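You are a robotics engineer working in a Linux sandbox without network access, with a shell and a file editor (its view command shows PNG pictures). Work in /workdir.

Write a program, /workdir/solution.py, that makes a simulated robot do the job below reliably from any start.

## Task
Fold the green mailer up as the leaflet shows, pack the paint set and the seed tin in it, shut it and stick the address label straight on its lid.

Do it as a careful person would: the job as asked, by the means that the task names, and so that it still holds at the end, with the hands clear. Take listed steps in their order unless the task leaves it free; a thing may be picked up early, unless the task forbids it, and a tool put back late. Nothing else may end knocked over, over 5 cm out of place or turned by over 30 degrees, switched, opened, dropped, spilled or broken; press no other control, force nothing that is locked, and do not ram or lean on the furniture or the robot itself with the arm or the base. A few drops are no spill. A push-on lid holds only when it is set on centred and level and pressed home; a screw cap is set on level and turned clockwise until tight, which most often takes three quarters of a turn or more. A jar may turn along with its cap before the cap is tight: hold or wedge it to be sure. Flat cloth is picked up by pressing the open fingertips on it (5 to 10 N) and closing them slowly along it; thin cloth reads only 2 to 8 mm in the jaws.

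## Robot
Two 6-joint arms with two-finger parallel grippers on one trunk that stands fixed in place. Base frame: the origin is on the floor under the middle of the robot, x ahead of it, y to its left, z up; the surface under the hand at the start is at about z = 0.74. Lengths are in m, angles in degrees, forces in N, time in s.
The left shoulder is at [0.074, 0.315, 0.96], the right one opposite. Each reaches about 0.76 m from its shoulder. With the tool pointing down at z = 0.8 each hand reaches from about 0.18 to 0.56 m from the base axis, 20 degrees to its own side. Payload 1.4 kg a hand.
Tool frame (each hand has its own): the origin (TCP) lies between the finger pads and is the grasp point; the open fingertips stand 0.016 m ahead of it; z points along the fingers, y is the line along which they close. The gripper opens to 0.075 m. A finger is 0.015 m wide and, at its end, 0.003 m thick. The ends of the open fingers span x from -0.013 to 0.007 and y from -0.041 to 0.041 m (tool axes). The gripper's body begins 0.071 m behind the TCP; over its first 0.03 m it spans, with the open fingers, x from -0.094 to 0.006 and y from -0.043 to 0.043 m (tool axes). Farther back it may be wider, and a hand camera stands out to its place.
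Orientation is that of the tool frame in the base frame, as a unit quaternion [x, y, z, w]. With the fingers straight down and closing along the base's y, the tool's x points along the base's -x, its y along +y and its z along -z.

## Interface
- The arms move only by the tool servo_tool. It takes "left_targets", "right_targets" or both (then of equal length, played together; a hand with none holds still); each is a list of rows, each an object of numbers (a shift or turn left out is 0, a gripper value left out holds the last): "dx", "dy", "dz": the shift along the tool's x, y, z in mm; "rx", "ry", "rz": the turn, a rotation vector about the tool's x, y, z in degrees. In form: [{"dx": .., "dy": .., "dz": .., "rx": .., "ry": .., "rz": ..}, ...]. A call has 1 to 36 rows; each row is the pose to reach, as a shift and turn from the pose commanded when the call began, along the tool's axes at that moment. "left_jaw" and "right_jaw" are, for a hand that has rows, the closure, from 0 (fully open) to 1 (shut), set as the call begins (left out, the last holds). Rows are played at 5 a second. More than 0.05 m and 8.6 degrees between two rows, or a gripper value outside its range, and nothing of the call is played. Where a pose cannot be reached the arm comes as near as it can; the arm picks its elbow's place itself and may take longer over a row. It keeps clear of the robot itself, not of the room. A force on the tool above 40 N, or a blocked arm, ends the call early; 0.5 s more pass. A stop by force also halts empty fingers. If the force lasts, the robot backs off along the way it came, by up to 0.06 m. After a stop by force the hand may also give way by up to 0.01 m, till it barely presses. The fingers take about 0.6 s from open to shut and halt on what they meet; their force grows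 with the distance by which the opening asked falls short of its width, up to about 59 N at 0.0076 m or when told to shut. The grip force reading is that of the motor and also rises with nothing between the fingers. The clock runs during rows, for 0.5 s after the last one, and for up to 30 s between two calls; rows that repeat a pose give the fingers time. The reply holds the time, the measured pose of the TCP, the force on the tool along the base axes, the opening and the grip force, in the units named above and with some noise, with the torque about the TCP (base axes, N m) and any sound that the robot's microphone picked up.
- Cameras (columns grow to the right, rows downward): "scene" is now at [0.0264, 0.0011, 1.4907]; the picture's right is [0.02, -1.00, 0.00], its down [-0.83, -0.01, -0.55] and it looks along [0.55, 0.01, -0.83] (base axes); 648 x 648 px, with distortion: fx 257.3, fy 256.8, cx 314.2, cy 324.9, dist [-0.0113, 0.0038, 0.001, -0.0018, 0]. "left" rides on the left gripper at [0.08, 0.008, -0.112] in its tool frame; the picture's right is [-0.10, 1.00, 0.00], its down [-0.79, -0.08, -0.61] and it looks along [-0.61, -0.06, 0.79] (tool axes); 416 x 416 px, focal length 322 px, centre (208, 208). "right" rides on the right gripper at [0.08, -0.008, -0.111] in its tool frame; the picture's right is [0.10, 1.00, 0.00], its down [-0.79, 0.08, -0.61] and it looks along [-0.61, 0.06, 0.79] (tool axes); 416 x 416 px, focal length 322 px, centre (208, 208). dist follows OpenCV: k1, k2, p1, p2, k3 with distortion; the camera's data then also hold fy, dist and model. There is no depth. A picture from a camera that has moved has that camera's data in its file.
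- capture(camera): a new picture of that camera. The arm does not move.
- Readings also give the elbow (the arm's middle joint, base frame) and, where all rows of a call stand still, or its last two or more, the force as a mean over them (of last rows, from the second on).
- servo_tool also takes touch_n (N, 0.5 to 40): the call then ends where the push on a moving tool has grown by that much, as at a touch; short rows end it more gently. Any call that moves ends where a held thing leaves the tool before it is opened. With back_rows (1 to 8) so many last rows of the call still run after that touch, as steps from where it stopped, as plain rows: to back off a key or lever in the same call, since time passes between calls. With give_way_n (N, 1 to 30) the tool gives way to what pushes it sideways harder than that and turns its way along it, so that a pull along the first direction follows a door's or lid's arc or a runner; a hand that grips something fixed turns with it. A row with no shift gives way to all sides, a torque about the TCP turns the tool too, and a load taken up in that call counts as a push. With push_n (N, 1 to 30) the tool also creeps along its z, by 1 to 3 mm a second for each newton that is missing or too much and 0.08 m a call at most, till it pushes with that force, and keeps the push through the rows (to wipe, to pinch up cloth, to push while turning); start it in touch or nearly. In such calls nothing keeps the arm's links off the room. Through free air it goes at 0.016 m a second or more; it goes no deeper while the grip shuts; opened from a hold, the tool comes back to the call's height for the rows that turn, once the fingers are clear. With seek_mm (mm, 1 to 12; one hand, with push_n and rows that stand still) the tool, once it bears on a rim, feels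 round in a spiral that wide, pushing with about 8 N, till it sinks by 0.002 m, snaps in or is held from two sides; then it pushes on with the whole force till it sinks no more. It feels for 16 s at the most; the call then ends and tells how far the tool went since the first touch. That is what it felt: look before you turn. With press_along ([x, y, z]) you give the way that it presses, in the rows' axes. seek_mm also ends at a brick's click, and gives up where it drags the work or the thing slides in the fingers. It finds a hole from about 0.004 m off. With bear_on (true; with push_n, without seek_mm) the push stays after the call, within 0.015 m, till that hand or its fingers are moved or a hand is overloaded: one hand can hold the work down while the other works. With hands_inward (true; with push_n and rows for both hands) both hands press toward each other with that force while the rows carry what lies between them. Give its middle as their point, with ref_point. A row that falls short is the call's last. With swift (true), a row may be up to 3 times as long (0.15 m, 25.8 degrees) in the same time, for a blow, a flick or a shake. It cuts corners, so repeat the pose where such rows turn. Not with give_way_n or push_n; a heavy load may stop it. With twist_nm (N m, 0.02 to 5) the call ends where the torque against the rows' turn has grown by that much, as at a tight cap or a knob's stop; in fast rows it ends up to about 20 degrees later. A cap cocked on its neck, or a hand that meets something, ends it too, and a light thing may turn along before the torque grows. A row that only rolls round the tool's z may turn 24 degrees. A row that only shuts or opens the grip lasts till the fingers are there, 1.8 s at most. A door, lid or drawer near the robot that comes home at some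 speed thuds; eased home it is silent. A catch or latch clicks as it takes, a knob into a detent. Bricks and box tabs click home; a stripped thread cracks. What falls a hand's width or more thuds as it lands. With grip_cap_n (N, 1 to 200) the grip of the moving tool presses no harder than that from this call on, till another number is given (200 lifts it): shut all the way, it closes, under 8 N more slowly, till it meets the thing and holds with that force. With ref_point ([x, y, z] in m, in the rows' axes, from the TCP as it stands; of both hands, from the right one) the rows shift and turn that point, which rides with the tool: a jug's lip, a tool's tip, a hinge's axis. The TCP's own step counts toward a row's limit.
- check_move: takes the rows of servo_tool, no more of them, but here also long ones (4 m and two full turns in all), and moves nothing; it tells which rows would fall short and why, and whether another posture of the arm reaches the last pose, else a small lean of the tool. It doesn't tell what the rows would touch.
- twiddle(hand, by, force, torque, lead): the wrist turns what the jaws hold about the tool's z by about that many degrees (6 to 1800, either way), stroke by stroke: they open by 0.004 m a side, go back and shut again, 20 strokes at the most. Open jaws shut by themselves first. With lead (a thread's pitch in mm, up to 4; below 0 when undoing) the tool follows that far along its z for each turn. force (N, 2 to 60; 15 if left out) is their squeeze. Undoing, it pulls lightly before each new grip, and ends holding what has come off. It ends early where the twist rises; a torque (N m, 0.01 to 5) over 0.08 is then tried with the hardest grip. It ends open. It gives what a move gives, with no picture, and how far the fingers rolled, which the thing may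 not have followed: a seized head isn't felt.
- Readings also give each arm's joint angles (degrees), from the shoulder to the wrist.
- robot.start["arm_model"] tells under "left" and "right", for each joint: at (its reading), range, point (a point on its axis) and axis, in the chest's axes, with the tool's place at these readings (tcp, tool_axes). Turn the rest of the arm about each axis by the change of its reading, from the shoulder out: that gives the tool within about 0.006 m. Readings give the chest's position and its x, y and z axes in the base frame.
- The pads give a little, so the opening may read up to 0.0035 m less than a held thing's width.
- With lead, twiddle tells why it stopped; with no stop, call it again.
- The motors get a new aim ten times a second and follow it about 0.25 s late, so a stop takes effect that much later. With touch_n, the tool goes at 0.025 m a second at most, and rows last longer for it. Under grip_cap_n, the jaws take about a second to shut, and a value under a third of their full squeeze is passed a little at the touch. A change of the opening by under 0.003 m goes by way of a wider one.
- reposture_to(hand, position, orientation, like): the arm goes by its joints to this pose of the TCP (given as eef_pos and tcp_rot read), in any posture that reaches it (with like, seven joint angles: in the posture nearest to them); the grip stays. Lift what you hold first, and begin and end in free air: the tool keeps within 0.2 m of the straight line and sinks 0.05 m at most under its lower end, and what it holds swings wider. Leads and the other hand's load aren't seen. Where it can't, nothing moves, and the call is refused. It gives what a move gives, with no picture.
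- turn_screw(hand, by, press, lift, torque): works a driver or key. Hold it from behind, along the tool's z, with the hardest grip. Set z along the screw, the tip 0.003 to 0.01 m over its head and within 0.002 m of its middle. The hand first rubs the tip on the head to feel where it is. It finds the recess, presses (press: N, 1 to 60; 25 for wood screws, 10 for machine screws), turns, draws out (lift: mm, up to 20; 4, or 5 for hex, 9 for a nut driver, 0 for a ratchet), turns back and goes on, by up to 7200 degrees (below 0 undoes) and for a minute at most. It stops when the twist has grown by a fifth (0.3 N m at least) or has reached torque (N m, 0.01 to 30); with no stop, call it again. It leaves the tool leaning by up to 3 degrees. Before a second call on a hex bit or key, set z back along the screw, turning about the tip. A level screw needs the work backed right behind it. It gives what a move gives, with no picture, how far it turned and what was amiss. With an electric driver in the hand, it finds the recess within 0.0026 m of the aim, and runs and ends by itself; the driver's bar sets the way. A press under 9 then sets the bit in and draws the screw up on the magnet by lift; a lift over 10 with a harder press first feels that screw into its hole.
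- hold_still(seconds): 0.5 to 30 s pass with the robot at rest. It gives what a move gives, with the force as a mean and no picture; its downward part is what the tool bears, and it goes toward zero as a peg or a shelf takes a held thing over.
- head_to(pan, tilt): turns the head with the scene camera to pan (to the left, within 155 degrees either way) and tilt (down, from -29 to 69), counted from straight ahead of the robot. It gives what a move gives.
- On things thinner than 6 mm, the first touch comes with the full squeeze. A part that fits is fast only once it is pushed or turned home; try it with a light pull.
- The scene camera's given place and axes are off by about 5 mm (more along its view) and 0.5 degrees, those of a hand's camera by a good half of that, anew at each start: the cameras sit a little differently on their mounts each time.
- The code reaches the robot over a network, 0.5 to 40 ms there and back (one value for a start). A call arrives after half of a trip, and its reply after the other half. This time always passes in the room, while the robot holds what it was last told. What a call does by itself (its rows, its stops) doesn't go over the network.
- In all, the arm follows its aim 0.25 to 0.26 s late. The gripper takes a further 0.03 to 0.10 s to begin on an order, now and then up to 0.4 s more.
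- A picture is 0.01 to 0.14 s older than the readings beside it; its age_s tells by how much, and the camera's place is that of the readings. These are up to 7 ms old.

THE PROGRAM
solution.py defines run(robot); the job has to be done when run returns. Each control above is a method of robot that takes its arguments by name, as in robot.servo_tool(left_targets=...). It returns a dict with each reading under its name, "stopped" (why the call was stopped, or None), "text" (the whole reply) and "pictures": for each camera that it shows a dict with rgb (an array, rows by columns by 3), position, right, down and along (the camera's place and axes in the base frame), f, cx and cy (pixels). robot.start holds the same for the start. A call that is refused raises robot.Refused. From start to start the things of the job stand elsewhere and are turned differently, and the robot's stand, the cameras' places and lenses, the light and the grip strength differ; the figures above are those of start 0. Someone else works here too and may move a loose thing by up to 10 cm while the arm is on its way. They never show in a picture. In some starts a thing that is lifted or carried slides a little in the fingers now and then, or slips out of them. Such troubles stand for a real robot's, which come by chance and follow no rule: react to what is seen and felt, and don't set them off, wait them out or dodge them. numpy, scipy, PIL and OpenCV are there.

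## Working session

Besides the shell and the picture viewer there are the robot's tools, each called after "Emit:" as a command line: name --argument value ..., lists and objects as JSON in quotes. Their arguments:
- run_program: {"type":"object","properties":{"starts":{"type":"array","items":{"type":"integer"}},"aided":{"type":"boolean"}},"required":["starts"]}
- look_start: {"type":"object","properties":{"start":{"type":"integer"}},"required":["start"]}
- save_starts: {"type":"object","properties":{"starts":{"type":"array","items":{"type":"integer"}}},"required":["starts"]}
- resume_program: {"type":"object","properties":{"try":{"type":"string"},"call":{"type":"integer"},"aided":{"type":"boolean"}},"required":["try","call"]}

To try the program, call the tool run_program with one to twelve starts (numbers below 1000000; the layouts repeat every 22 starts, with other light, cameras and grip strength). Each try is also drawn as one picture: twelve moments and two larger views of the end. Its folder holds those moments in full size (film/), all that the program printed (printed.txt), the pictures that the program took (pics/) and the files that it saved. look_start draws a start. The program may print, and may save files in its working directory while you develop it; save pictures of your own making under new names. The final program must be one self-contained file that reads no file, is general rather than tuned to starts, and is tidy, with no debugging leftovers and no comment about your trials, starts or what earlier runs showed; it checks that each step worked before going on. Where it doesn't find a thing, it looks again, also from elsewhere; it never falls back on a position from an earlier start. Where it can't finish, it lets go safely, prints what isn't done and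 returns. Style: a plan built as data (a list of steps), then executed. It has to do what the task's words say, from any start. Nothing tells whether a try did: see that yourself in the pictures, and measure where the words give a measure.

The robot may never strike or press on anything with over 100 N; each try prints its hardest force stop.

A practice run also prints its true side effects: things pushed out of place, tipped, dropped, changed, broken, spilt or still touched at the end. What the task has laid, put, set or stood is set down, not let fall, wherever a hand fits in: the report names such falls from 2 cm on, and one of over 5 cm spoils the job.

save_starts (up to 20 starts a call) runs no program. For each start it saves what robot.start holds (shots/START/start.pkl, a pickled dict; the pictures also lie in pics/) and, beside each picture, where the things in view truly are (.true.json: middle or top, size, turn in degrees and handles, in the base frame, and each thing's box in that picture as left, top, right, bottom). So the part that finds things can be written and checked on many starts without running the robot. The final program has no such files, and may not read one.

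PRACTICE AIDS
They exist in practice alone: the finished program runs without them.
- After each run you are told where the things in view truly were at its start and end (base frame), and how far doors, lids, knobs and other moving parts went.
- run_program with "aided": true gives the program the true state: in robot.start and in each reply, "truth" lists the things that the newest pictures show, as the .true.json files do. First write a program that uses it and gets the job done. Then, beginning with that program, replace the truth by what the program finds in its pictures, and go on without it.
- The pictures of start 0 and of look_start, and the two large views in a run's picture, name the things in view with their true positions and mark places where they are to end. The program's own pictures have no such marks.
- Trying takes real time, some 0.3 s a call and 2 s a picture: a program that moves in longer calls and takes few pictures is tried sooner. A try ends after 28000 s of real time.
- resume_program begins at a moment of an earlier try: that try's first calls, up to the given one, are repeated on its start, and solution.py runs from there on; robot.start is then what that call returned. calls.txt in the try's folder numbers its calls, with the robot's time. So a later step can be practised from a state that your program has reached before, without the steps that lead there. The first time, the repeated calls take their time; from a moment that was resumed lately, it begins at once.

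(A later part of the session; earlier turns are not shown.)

```bash
cd /workdir && wc -l src/*.py && cat src/a_base.py src/d_cell.py
```

```text
   318 src/a_base.py
   255 src/b_sight.py
   114 src/c_things.py
   267 src/d_cell.py
    62 src/e_survey.py
   208 src/f_touch.py
   234 src/g_fold.py
   161 src/g_slide.py
   150 src/h_pack.py
    97 src/i_shut.py
   121 src/j_label.py
   192 src/k_plan.py
  2179 total
"""Folds the green mailer, packs the paint set and the seed tin, shuts the lid and labels it.

Lengths are in m and poses are 4 x 4 matrices in the base frame, unless a name or a comment says
otherwise. Places on the mailer are in mm: x to its right, y towards its lid, z up from the table.
"""
import re
from collections import Counter, namedtuple
from contextlib import suppress
from copy import copy
from functools import cached_property, partial

import cv2
import numpy as np
from scipy.ndimage import grey_erosion, map_coordinates, uniform_filter1d
from scipy.spatial.transform import Rotation

TABLE = 0.74
HANDS = ('left', 'right')
OTHER = {'left': 'right', 'right': 'left'}
SIDE = {'left': -1, 'right': 1}          # along the mailer's x
MM = 0.001
UP = np.array([0, 0, 1.0])
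RANDOM = np.random.default_rng(0)


class Trouble(Exception):
    """A step did not go as planned."""


def perform(action):
    """An action is a generator: it plans and yields the plan's strain; only when resumed does it move."""
    for _ in action:
        pass


# ------------------------------------------------------------------------------------- geometry

def unit(v):
    v = np.asarray(v, float)
    return v / np.maximum(np.linalg.norm(v, axis=-1, keepdims=True), 1e-12)


def cos_sin(degrees):
    return np.cos(np.radians(degrees)), np.sin(np.radians(degrees))


def wrap(degrees, period=360):
    return (degrees + period / 2) % period - period / 2


def shift(*xyz):
    xyz = np.asarray(xyz[0] if len(xyz) == 1 else xyz, float)
    pose = np.tile(np.eye(4), xyz.shape[:-1] + (1, 1))
    pose[..., :3, 3] = xyz
    return pose


def turn(axis, degrees):
    i, j = {'x': (1, 2), 'y': (2, 0), 'z': (0, 1)}[axis]
    c, s = cos_sin(degrees)
    pose = np.tile(np.eye(4), np.shape(c) + (1, 1))
    pose[..., i, i], pose[..., i, j], pose[..., j, i], pose[..., j, j] = c, -s, s, c
    return pose


def rigid(move, rotation_vector):
    pose = shift(move)
    pose[:3, :3] = cv2.Rodrigues(np.radians(np.asarray(rotation_vector, float)))[0]
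    return pose


def rotation_vector(pose):
    return Rotation.from_matrix(pose[..., :3, :3]).as_rotvec(degrees=True)


def inverse(pose):
    return np.linalg.inv(pose)


def apply(pose, points):
    points = np.asarray(points, float)
    if points.ndim == 1:
        return pose[..., :3, :3] @ points + pose[..., :3, 3]
    return points @ np.swapaxes(pose[..., :3, :3], -1, -2) + pose[..., None, :3, 3]


def between(a, b, share, pivot=(0, 0, 0)):
    """Poses on the way from a to b, with the pivot (given in their frame) on a straight line."""
    share = np.asarray(share, float)[:, None]
    poses = shift(apply(a, pivot) * (1 - share) + apply(b, pivot) * share)
    poses[:, :3, :3] = a[:3, :3] @ Rotation.from_rotvec(
        share * rotation_vector(inverse(a) @ b), degrees=True).as_matrix()
    return poses @ shift(-np.asarray(pivot, float))


def above(pose, millimetres):
    return shift(0, 0, millimetres * MM) @ pose


def yaw_of(pose):
    return np.degrees(np.arctan2(pose[1, 0], pose[0, 0]))


class Block(namedtuple('Block', 'pose size')):
    @property
    def top(self):
        return self.pose[:3, 3] + self.size[2] / 2 * UP

    def distance(self, points):
        beyond = np.abs(apply(inverse(self.pose), points)) - np.asarray(self.size) / 2
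        return np.linalg.norm(np.maximum(beyond, 0), axis=-1) + np.minimum(beyond.max(-1), 0)


# ----------------------------------------------------------------------------------------- arms

class Arm:
    """Kinematics and shape of one arm. Joint angles are in degrees and alike for both arms.

    `error` holds what the motors' readings miss: 6 joint offsets, the shift (mm) and tilt of the
    arm's foot, the shift (mm) and turn of the hand's camera, and 4 joints' sag per N m."""

    AXES = (2, 1, 1, 1, 0, 2)
    LOW = np.array([-140, -80, 22, -85, -85, -114])
    HIGH = np.array([140, 112, 170, 85, 85, 114])
    STIFFNESS = np.radians([80, 80, 80, 10, 10, 10])        # N m a degree, of the motors
    GIVE = np.array([0.15, 0.06, 0.07, 0.5, 0.6, 0.5])      # degrees an N m, beyond the motors
    FRICTION = np.array([0.13, 0.38, 0.22, 0.15, 0.12, 0.15])   # degrees by which a joint lags
    SPREAD = np.array([2.5] * 6 + [10, 10, 5, 0.7, 0.7] + [2.5] * 3 + [0.5] * 3 + [0.1, 0.1, 0.3, 0.3])
    # Balls (x, y, z, radius in mm, tool frame) that fill one shut finger and the gripper's body.
    FINGER = np.array([(0, 1.5, 12, 3), (-3, 2, 3, 5), (-8, 2.5, -9, 7), (-14, 4, -24, 10),
                       (-8, 6, -46, 8), (-30, 6, -42, 11), (-52, 6, -52, 10)])
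    BODY = np.array([(x, y, -82, 14) for x in (-6, -82) for y in (-32, -11, 11, 32)] +
                    [(-44, -18, -85, 27), (-44, 18, -85, 27), (-44, 0, -125, 34), (15, 0, -121, 9),
                     (40, 0, -121, 9), (62, 0, -121, 10), (87, 0, -121, 23), (-44, 0, -170, 38),
                     (-88, 0, -112, 20), (-78, 0, -60, 17)])

    def __init__(self, hand):
        self.foot = shift(0.06, -0.3 * SIDE[hand], 0.96)
        self.error = np.zeros(len(self.SPREAD))
        self.load = []                   # balls that fill what the hand carries

    def links(self, q):
        q = np.moveaxis(np.asarray(q, float), -1, 0)
        frames = [self.foot @ turn('z', q[0])]
        frames.append(frames[-1] @ shift(0.02, 0, 0) @ turn('y', q[1]))
        frames.append(frames[-1] @ shift(0, 0, 0.264) @ turn('y', q[2]))
        frames.append(frames[-1] @ shift(-0.06, 0, 0.245) @ turn('y', q[3]))
        frames.append(frames[-1] @ shift(0, 0, 0.074) @ turn('x', q[4]))
        frames.append(frames[-1] @ turn('z', q[5]))
        frames.append(frames[-1] @ shift(0.044, 0, 0.1663))
        return frames

    def read_pose(self, q):
        return self.links(q)[-1]

    def read_joints(self, pose):
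        """Joint angles at which the motors read this pose; NaN where it is too far away."""
        wrist = apply(pose, (-0.044, 0, -0.1663)) - self.foot[:3, 3]
        swing = np.degrees(np.arctan2(wrist[..., 1], wrist[..., 0]))
        m = turn('z', -swing) @ pose
        pitch = np.arctan2(m[..., 0, 2], m[..., 2, 2]) % (2 * np.pi)
        out = np.hypot(wrist[..., 0], wrist[..., 1]) - 0.02 - 0.074 * np.sin(pitch)
        up = wrist[..., 2] - 0.074 * np.cos(pitch)
        upper, fore = 0.264, np.hypot(0.06, 0.245)
        with np.errstate(invalid='ignore'):
            bend = np.arccos((out ** 2 + up ** 2 - upper ** 2 - fore ** 2) / (2 * upper * fore))
        shoulder = np.arctan2(out, up) - np.arctan2(fore * np.sin(bend), upper + fore * np.cos(bend))
        elbow = bend + np.arctan2(0.06, 0.245)
        rest = (shoulder, elbow, pitch - shoulder - elbow, -np.arcsin(np.clip(m[..., 1, 2], -1, 1)),
                np.arctan2(m[..., 1, 0], m[..., 1, 1]))
        return np.stack([swing] + [np.degrees(a) for a in rest], -1)

    @staticmethod
    def levers(frames, point):
        """Torque on each joint for a unit force at the point: (..., 6, 3)."""
        return np.stack([np.cross(f[..., :3, axis], point - f[..., :3, 3])
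                         for f, axis in zip(frames, Arm.AXES)], -2)

    def joint_error(self, q, error):
        frames = self.links(q)
        weight = -self.levers(frames, apply(frames[5], (0, 0, 0.04)))[..., 2] * [0, 22, 18, 11, 9, 0]
        return error[:6] + weight * (self.GIVE + np.r_[0, error[17:21], 0])

    def foot_error(self, error):
        return self.foot @ rigid(error[6:9] * MM, [*error[9:11], 0]) @ inverse(self.foot)

    def pose(self, q, error=None):
        """Where the tool truly is when the motors read q."""
        error = self.error if error is None else error
        return self.foot_error(error) @ self.read_pose(q + self.joint_error(q, error))

    def joints(self, pose):
        q = self.read_joints(inverse(self.foot_error(self.error)) @ pose)
        return q - self.joint_error(q, self.error)

    def slack(self, q):
        """Degrees to the nearest end of a joint's range."""
        return np.nan_to_num(np.minimum(q - self.LOW, self.HIGH - q).min(-1), nan=-90)

    def lead(self, q, force):
        """How far the command must lie beyond q for the fingertips to push with this force."""
        frames = self.links(q)
        torque = (self.levers(frames, apply(frames[-1], (0, 0, 0.012))) * np.asarray(force)[..., None, :]).sum(-1)
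        return torque * (1 / self.STIFFNESS + self.GIVE)

    def push(self, q, command):
        """The force with which the fingertips push, from how far the joints trail their command."""
        frames = self.links(q)
        weight = 1 / np.array([0.4, 0.6, 0.6, 0.07, 0.07, 0.07])
        levers = self.levers(frames, apply(frames[-1], (0, 0, 0.012)))
        return np.linalg.lstsq(levers * weight[:, None], (command - q) * self.STIFFNESS * weight, rcond=None)[0]

    def haste(self, q, step):
        """The force that the motors would read if their aim jumped by this step."""
        frames = self.links(q)
        axes = [frame[:3, axis] for frame, axis in zip(frames, self.AXES)]
        return np.linalg.norm(np.linalg.solve(np.c_[self.levers(frames, frames[-1][:3, 3]), axes],
                                              step * self.STIFFNESS)[:3])

    def balls(self, q, opening):
        """Centres and radii of balls that fill the arm: fingers in pairs from their tips, then the rest."""
        frames = self.links(q + self.joint_error(q, self.error))
        finger = self.FINGER + [0, opening / 2, 0, 0]
        hand = np.vstack([np.stack([finger, finger * [1, -1, 1, 1]], 1).reshape(-1, 4), self.BODY, *self.load]) * MM
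        wrist = np.array([(-0.072, 0, 0.075, 0.042), (-0.05, 0, 0.03, 0.036), (0, 0, 0, 0.048)])
        fore = np.array([(-0.06, 0, z, 0.038) for z in (0.2, 0.15, 0.1, 0.05)] + [(0, 0, 0, 0.055)])
        parts = ((frames[6], hand), (frames[3], wrist), (frames[2], fore))
        foot = self.foot_error(self.error)
        return (np.concatenate([apply(foot @ f, b[:, :3]) for f, b in parts], -2),
                np.concatenate([b[:, 3] for _, b in parts]))


# --------------------------------------------------------------------------------------- mailer

CARD = 2.8
FRONT, BACK, FLAP = 'front wall', 'back wall', 'tuck flap'
Panel = namedtuple('Panel', 'parent hinge outline sides')


def make_panels():
    """Each panel's parent, hinge frame (x along the crease, y into the panel) and flat outline."""
    def both(half):
        return half + [(-x, y) for x, y in half[::-1]]

    ear = [(90, 58.7), (137, 58.7), (142.2, 63), (142.2, 102.5), (118, 115.7), (90, 117.4)]
    wing = [(82, 122), (100, 127.5), (113, 136.7), (126, 151.5), (136, 169.5), (136, 204), (82, 223)]
    rows = [('base', None, 0, 0, 0, both([(93.1, -56.5), (93.1, 56.5)])),
            ('front wall', 'base', 0, -56.5, 180, both([(90, -119.5), (90, -56.5)])),
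            ('back wall', 'base', 0, 56.5, 0, both([(90, 56.5), (90, 119.6)])),
            ('lid', 'back wall', 0, 119.6, 0, both([(82, 119.6), (82, 229)])),
            ('tuck flap', 'lid', 0, 229, 0, both([(77, 229), (77, 268), (71, 280), (59, 285.3)]))]
    for side, s in SIDE.items():
        for name, parent, x, y, outline in (
                ('front ear', 'front wall', 90, -88, [(x, -y) for x, y in ear]),
                ('back ear', 'back wall', 90, 88, ear),
                ('outer wall', 'base', 93.1, 0, [(93.1, -57.7), (156.4, -57.7), (156.4, 57.7), (93.1, 57.7)]),
                ('wall top', side + ' outer wall', 156.4, 0, [(156.4, -53.4), (163, -53.3), (163, 53.3), (156.4, 53.4)]),
                ('inner wall', side + ' wall top', 163, 0, [(163, -53.3), (225.6, -51.3), (225.6, 51.3), (163, 53.3)]),
                ('lid wing', 'lid', 82, 187, wing)):
            rows.append((f'{side} {name}', parent, s * x, y, -90 * s, [(s * x, y) for x, y in outline]))
    panels = {}
    for name, parent, x, y, heading, outline in rows:
        hinge = shift(x * MM, y * MM, CARD / 2 * MM) @ turn('z', heading)
        corners = apply(inverse(hinge), np.c_[outline, np.full(len(outline), CARD / 2)] * MM)
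        if cv2.contourArea(corners[:, :2].astype(np.float32), True) < 0:
            corners = corners[::-1]
        normals = np.cross(unit(np.roll(corners, -1, 0) - corners), (0, 0, 1))
        panels[name] = Panel(parent, hinge, corners, np.resize(np.c_[normals, (corners * normals).sum(1)], (8, 4)))
    return panels


PANELS = make_panels()
STEP_TO = {name: inverse(PANELS[p.parent].hinge) @ p.hinge for name, p in PANELS.items() if p.parent}


class Mailer(dict):
    """The mailer's state: 'x', 'y' (mm, base frame), 'yaw', each crease's angle by its panel (an inner
    wall's counts from its outer wall), and 'rear', the angle by which its base stands up from the front crease."""

    def __missing__(self, key):
        return 0.0

    def changed(self, changes):
        return Mailer({**self, **changes})

    @property
    def pose(self):
        return shift(self['x'] * MM, self['y'] * MM, TABLE) @ turn('z', self['yaw'])

    def at(self, *xyz):
        """The mailer's frame, moved to a place given in mm."""
        return self.pose @ shift(np.array(xyz, float) * MM)

    def frames(self):
        """Each panel's frame: x along its crease, y towards its far edge, z out of its inner face."""
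        pivot = PANELS['front wall'].hinge
        frames = {'base': self.pose @ pivot @ turn('x', -self['rear']) @ inverse(pivot) @ PANELS['base'].hinge}
        angles = [self[name] - self[PANELS[name].parent] * ('inner' in name) for name in STEP_TO]
        for (name, step), fold in zip(STEP_TO.items(), turn('x', angles)):
            frames[name] = frames[PANELS[name].parent] @ step @ fold
        return frames

    def stack(self):
        return np.array(list(self.frames().values()))

    def distance(self, points, skip=()):
        nearest = np.full(points.shape[:-1], np.inf)
        for name, frame in self.frames().items():
            if name not in skip:
                local = apply(inverse(frame), points)
                nearest = np.minimum(nearest, np.hypot(np.maximum(outside(name, local), 0), local[..., 2]))
        return nearest - CARD / 2 * MM


def outside(name, local):
    """How far points, given in a panel's frame, lie beyond its outline."""
    sides = PANELS[name].sides
    return (local @ sides[:, :3].T - sides[:, 3]).max(-1)


# --------------------------------------------------------------------------------------- motion

DOWN = turn('y', 180)                    # fingers down, hand camera towards the robot
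PARK = {hand: np.array([-56 * SIDE[hand], 9, 91, 78, 0, -16 * SIDE[hand]], float) for hand in HANDS}
STAND = Block(shift(0, 0, 0.796), (0.325, 1.0, 0.2))
MAST = Block(shift(-0.02, 0, 1.2), (0.16, 0.14, 0.8))
HEAD = np.array([0.03, 0, 1.49])
OPEN = 75                                # mm
TIP = np.array([0, 0, 0.014])
JOINT_STEP = np.array([5, 5, 5, 6.5, 6.5, 7.5])      # degrees a row, in free air
NO_FORCE = np.zeros(3)
Way = namedtuple('Way', 'pose force opening', defaults=[NO_FORCE, 0])


class Cell:
    """The robot, with what is known about its arms and the things on the table."""

    def __init__(self, robot):
        self.robot, self.reply = robot, robot.start
        self.arms = {hand: Arm(hand) for hand in HANDS}
        self.mounts = {hand: inverse(self.read_pose(hand)) @ given_pose(robot.start['pictures'][hand])
                       for hand in HANDS}
        self.opening = {hand: robot.start[hand + '_grip_width'] / MM for hand in HANDS}
        self.command, self.aim, self.force, self.lag = {}, {}, {}, {}
        self.scene_error = np.eye(4)
        self.blocks = {'stand': STAND, 'mast': MAST}
        self.mailer, self.table_edge = Mailer(), None
        self.clicks = 0
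        self.locked = set()              # creases that are held and mostly hidden
        self.unsure = set()              # hands whose last command is not known exactly
        self.taken_from = {}             # where a hand took what it carries
        self.last_seen = {}              # where a carried thing was when it left the hand
        self.found = set()               # things seen from near by and not touched since
        self.packed = {}                 # things seen in the box, in the mailer's frame
        self.forget_commands(HANDS)

    def read_pose(self, hand):
        pose = shift(self.reply[hand + '_eef_pos'])
        pose[:3, :3] = Rotation.from_quat(self.reply[hand + '_tcp_rot']).as_matrix()
        return pose

    def joints(self, hand):
        return self.arms[hand].read_joints(self.read_pose(hand))

    def pose(self, hand):
        return self.arms[hand].pose(self.joints(hand))

    def aimed(self, hand):
        return self.arms[hand].pose(self.aim[hand])

    def push(self, hand):
        arm = self.arms[hand]
        return arm.push(self.joints(hand), arm.read_joints(self.command[hand]) - self.lag[hand] * arm.FRICTION)

    def grip(self, hand):
        return self.reply[hand + '_grip_width'] / MM

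    def idle(self, hand):
        return hand not in self.taken_from and self.room(hand, self.aim[hand], 0, self.mailer) > 0.022

    def forget_commands(self, hands):
        for hand in hands:
            self.command[hand], self.aim[hand] = self.read_pose(hand), self.joints(hand)
            self.force[hand], self.lag[hand] = NO_FORCE, np.zeros(6)
            self.unsure.add(hand)

    def restate_command(self, hand):
        """Rows count from the last command, which a stop leaves uncertain; this gives it anew."""
        pose = self.command[hand]
        with suppress(self.robot.Refused):
            self.reply = self.robot.reposture_to(hand=hand, position=pose[:3, 3].tolist(),
                                                 orientation=Rotation.from_matrix(pose[:3, :3]).as_quat().tolist(),
                                                 like=list(map(float, self.reply[hand + '_joint angles'])))
            self.unsure.discard(hand)

    def wait(self, seconds):
        self.reply = self.robot.hold_still(seconds=seconds)
        self.clicks += 'click' in self.reply['text']

    def look(self, camera):
        picture = self.robot.capture(camera=camera)['pictures'][camera]
        joints = {hand: self.joints(hand) for hand in HANDS}
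        if camera in HANDS:
            joints[camera] = self.arms[camera].read_joints(given_pose(picture) @ inverse(self.mounts[camera]))
            pose = self.eye(camera, joints[camera], self.arms[camera].error)
        else:
            pose = given_pose(picture) @ self.scene_error
        view = View(picture, pose, [self.arms[hand].balls(joints[hand], self.grip(hand)) for hand in HANDS])
        view.joints = joints.get(camera)
        return view

    def eye(self, hand, q, error):
        return self.arms[hand].pose(q, error) @ self.mounts[hand] @ rigid(error[11:14] * MM, error[14:17])

    def room(self, hand, q, opening, mailer, touching=False, skip=()):
        """The arm's least distance from the table, the things on it and the mailer. With `touching`
        the ends of the fingers may be at the table and the mailer."""
        centres, radii = self.arms[hand].balls(np.nan_to_num(q), opening)
        gaps = np.minimum(centres[..., 2] - TABLE, mailer.distance(centres, skip))
        for block in self.packed.values():
            gaps = np.minimum(gaps, block.distance(apply(inverse(mailer.pose), centres)))
        if touching:
            gaps[..., :8] += np.repeat([0.1, 0.016, 0.011, 0.005], 2)
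        for name, block in self.blocks.items():
            if name not in skip:
                gaps = np.minimum(gaps, block.distance(centres))
        return (gaps - radii).min(-1)

    def apart(self, q, opening=None):
        (a, a_radii), (b, b_radii) = [self.arms[hand].balls(q[hand], (opening or self.opening)[hand]) for hand in HANDS]
        squares = (a * a).sum(-1)[..., None] + (b * b).sum(-1)[..., None, :] - 2 * a @ np.swapaxes(b, -1, -2)
        return (np.sqrt(np.abs(squares)) - a_radii[:, None] - b_radii).min((-1, -2))

    def commands(self, tracks, slowness):
        """Rows that the servo takes, as (number in the tracks, {hand: (pose, lag)})."""
        rows, last = [], {hand: (self.command[hand], self.lag[hand]) for hand in tracks}
        led = {hand: self.aim[hand] + self.arms[hand].lead(self.aim[hand], self.force[hand]) for hand in tracks}
        for number, together in enumerate(zip(*tracks.values())):
            count, now = 0, {}
            for hand, (q, force) in zip(tracks, together):
                arm = self.arms[hand]
                step = q + arm.lead(q, force) - led[hand]
                led[hand], lag = led[hand] + step, np.clip(last[hand][1] + step / 0.15, -1, 1)
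                if arm.slack(led[hand]) < -2:
                    raise Trouble(f'the {hand} hand cannot reach')
                now[hand] = arm.read_pose(led[hand] + lag * arm.FRICTION), lag
                change = inverse(last[hand][0]) @ now[hand][0]
                count = max(count, np.linalg.norm(change[:3, 3]) / 0.048,
                            np.linalg.norm(rotation_vector(change)) / 8.2, arm.haste(q, step) / 50)
            for share in np.linspace(0, 1, (int(count) + 1) * slowness + 1)[1:]:
                rows.append((number, {hand: (between(last[hand][0], pose, [share])[0], lag)
                                      for hand, (pose, lag) in now.items()}))
            last = now
        return rows

    def play(self, tracks, jaws=None, slowness=1, patience=8, **options):
        """Plays, for each hand given, a track of (joint angles, force); `jaws` are openings in mm.
        After a jolt that stops the robot and then is gone, the rest is played more slowly. It is also
        played on where the robot stops because card slides between fingers that carry nothing."""
        rows = self.commands(tracks, slowness)
        still = {hand: [(self.aim[hand], self.force[hand])] for hand in HANDS if hand not in tracks}
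        closures = {hand + '_jaw': float(np.clip(1 - opening / OPEN, 0, 1)) for hand, opening in (jaws or {}).items()}
        while rows:
            steps = {hand: inverse(self.command[hand]) @ [row[hand][0] for _, row in rows[:36]] for hand in tracks}
            count = min(np.cumprod(np.linalg.norm(rotation_vector(s), axis=1) < 120).sum() for s in steps.values())
            targets = {hand + '_targets': [dict(zip(('dx', 'dy', 'dz', 'rx', 'ry', 'rz'), map(float, row)))
                                           for row in np.c_[s[:, :3, 3] / MM, rotation_vector(s)][:count]]
                       for hand, s in steps.items()}
            verdict = self.robot.check_move(**targets)['text']
            if 'fall short' in verdict:
                raise Trouble(verdict)
            self.reply = self.robot.servo_tool(**targets, **closures, **options)
            self.opening.update(jaws or {})
            self.clicks += 'click' in self.reply['text']
            stopped = self.reply['stopped']
            if stopped:
                self.forget_commands(HANDS)
                why = re.search(r'row (\d+) \((\w+) hand\): the (force|held thing)', stopped)
                if not why or not patience or np.linalg.norm(self.reply[why[2] + '_force']) > 25:
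                    raise Trouble(stopped)
                jolt = why[3] == 'force'
                if slowness > 2 if jolt else self.arms[why[2]].load:
                    raise Trouble(stopped)
                first = rows[np.clip(int(why[1]) - 2 * jolt, 0, count - 1)][0]
                self.play(still, slowness=3)
                return self.play({hand: track[first:] for hand, track in tracks.items()}, jaws,
                                 slowness + jolt, patience - 1, **options)
            if 'out of reach' in self.reply['text']:
                self.forget_commands(tracks)
                raise Trouble('a move fell short')
            for hand, (pose, lag) in rows[count - 1][1].items():
                self.command[hand], self.lag[hand] = pose, lag
                self.aim[hand], self.force[hand] = tracks[hand][rows[count - 1][0]]
            rows = rows[count:]

    def move(self, ways, speed=0.05, jaws=None, **options):
        """Moves the fingertips of the hands given in straight lines through equally many ways."""
        tracks = {hand: [] for hand in ways}
        last = [Way(self.aimed(hand), self.force[hand]) for hand in ways]
        for together in zip(*ways.values()):
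            together = [way if isinstance(way, Way) else Way(way) for way in together]
            count = 1 + int(max(max(np.linalg.norm(apply(b.pose, TIP) - apply(a.pose, TIP)) / (0.2 * speed),
                                    np.linalg.norm(rotation_vector(inverse(a.pose) @ b.pose)) / 5,
                                    np.linalg.norm(b.force - a.force) / 2) for a, b in zip(last, together)))
            share = np.arange(1, count + 1) / count
            for hand, a, b in zip(ways, last, together):
                tracks[hand] += zip(self.arms[hand].joints(between(a.pose, b.pose, share, TIP)),
                                    a.force + np.outer(share, b.force - a.force))
            last = together
        self.play(tracks, jaws, **options)

    def follow(self, hand, ways, most, **options):
        """Goes through the ways, each time with the push (at most so many newtons) that the last one took.
        Ends early where it takes much more; gives the number of ways gone."""
        extra = 0
        for gone, way in enumerate(ways, 1):
            planned, along = np.linalg.norm(way.force), unit(way.force)
            self.move({hand: [Way(way.pose, along * np.clip(planned + extra, 0, most))]}, jaws={hand: way.opening}, **options)
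            extra = self.push(hand) @ along - planned
            if np.linalg.norm(self.push(hand)) > most + 6:
                break
        return gone

    def set_jaws(self, hand, opening, rows=3, **options):
        self.play({hand: [(self.aim[hand], self.force[hand])] * rows}, {hand: opening}, **options)

    def release(self, hand, opening):
        self.set_jaws(hand, opening)
        self.arms[hand].load = []
        del self.taken_from[hand]

    def travel(self, hand, pose, opening=None):
        """Takes the hand through free air to the pose, round whatever is in the way."""
        arm, start = self.arms[hand], self.aim[hand]
        opening = self.opening[hand] if opening is None else opening
        widest = {**self.opening, hand: max(opening, self.opening[hand])}
        goal = arm.joints(pose)
        if arm.slack(goal) < -2:
            raise Trouble(f'the {hand} hand cannot reach')
        if self.idle(OTHER[hand]) and self.apart({**self.aim, hand: goal}, widest) < 0.04:
            self.park(OTHER[hand])

        def room(q):
            return np.minimum(self.room(hand, q, widest[hand], self.mailer), self.apart({**self.aim, hand: q}, widest))

        def line(stops, step):
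            return np.vstack([np.linspace(a, b, 2 + int(np.abs(b - a).max() / step))[1:] for a, b in zip(stops, stops[1:])])

        def shortfall(stops):
            q = np.vstack([start, line(stops, 1.5)])
            gaps, tips = room(q), apply(arm.read_pose(q), TIP)
            wanted = np.minimum.reduce([np.full(len(q), 0.025)] + [
                gaps[end] - 0.003 + 0.2 * np.linalg.norm(tips - tips[end], axis=1) for end in (0, -1)])
            return (wanted - gaps).max()

        random = np.random.default_rng(0)
        ends = (self.aimed(hand), pose)
        routes = [[start, goal]]
        for size in np.linspace(0.03, 0.25, 300):
            vias = [arm.joints(shift(size * (random.normal(0, 0.4, 3) + (0, 0, 0.7))) @ end
                               @ shift(0, 0, -size * random.random())) for end in ends]
            if random.random() < 0.3:
                vias.insert(1, PARK[hand] / 2 + (start + goal) / 4 + random.normal(0, 15, 6))
            routes.append([start] + [via for via in vias if arm.slack(via) > 0 and random.random() < 0.8] + [goal])
        routes.sort(key=lambda stops: len(line(stops, 1.5)))
        best = (np.inf, None)
        for stops in routes:
            best = min(best, (shortfall(stops), stops), key=lambda pair: pair[0])
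            if best[0] <= 0:
                break
        if best[0] > 0.012:
            raise Trouble(f'the {hand} hand has no free way')
        path = np.vstack([start, line(best[1], 1)])
        rows = np.cumsum([0] + [max(np.abs(step / JOINT_STEP).max(), arm.haste(q, step) / 45)
                                for q, step in zip(path, np.diff(path, axis=0))])
        when = np.r_[0.4, np.arange(1.2, rows[-1], 1), rows[-1], rows[-1]]
        self.play({hand: [(q, NO_FORCE) for q in np.transpose([np.interp(when, rows, q) for q in path.T])]},
                  {hand: opening})
        if hand in self.unsure and room(goal) > 0.015:
            self.restate_command(hand)

    def park(self, *hands):
        for hand in sorted(hands or HANDS, key=lambda hand: -self.aimed(hand)[2, 3]):
            if np.abs(self.aim[hand] - PARK[hand]).max() > 5:
                self.travel(hand, self.arms[hand].pose(PARK[hand]))
```

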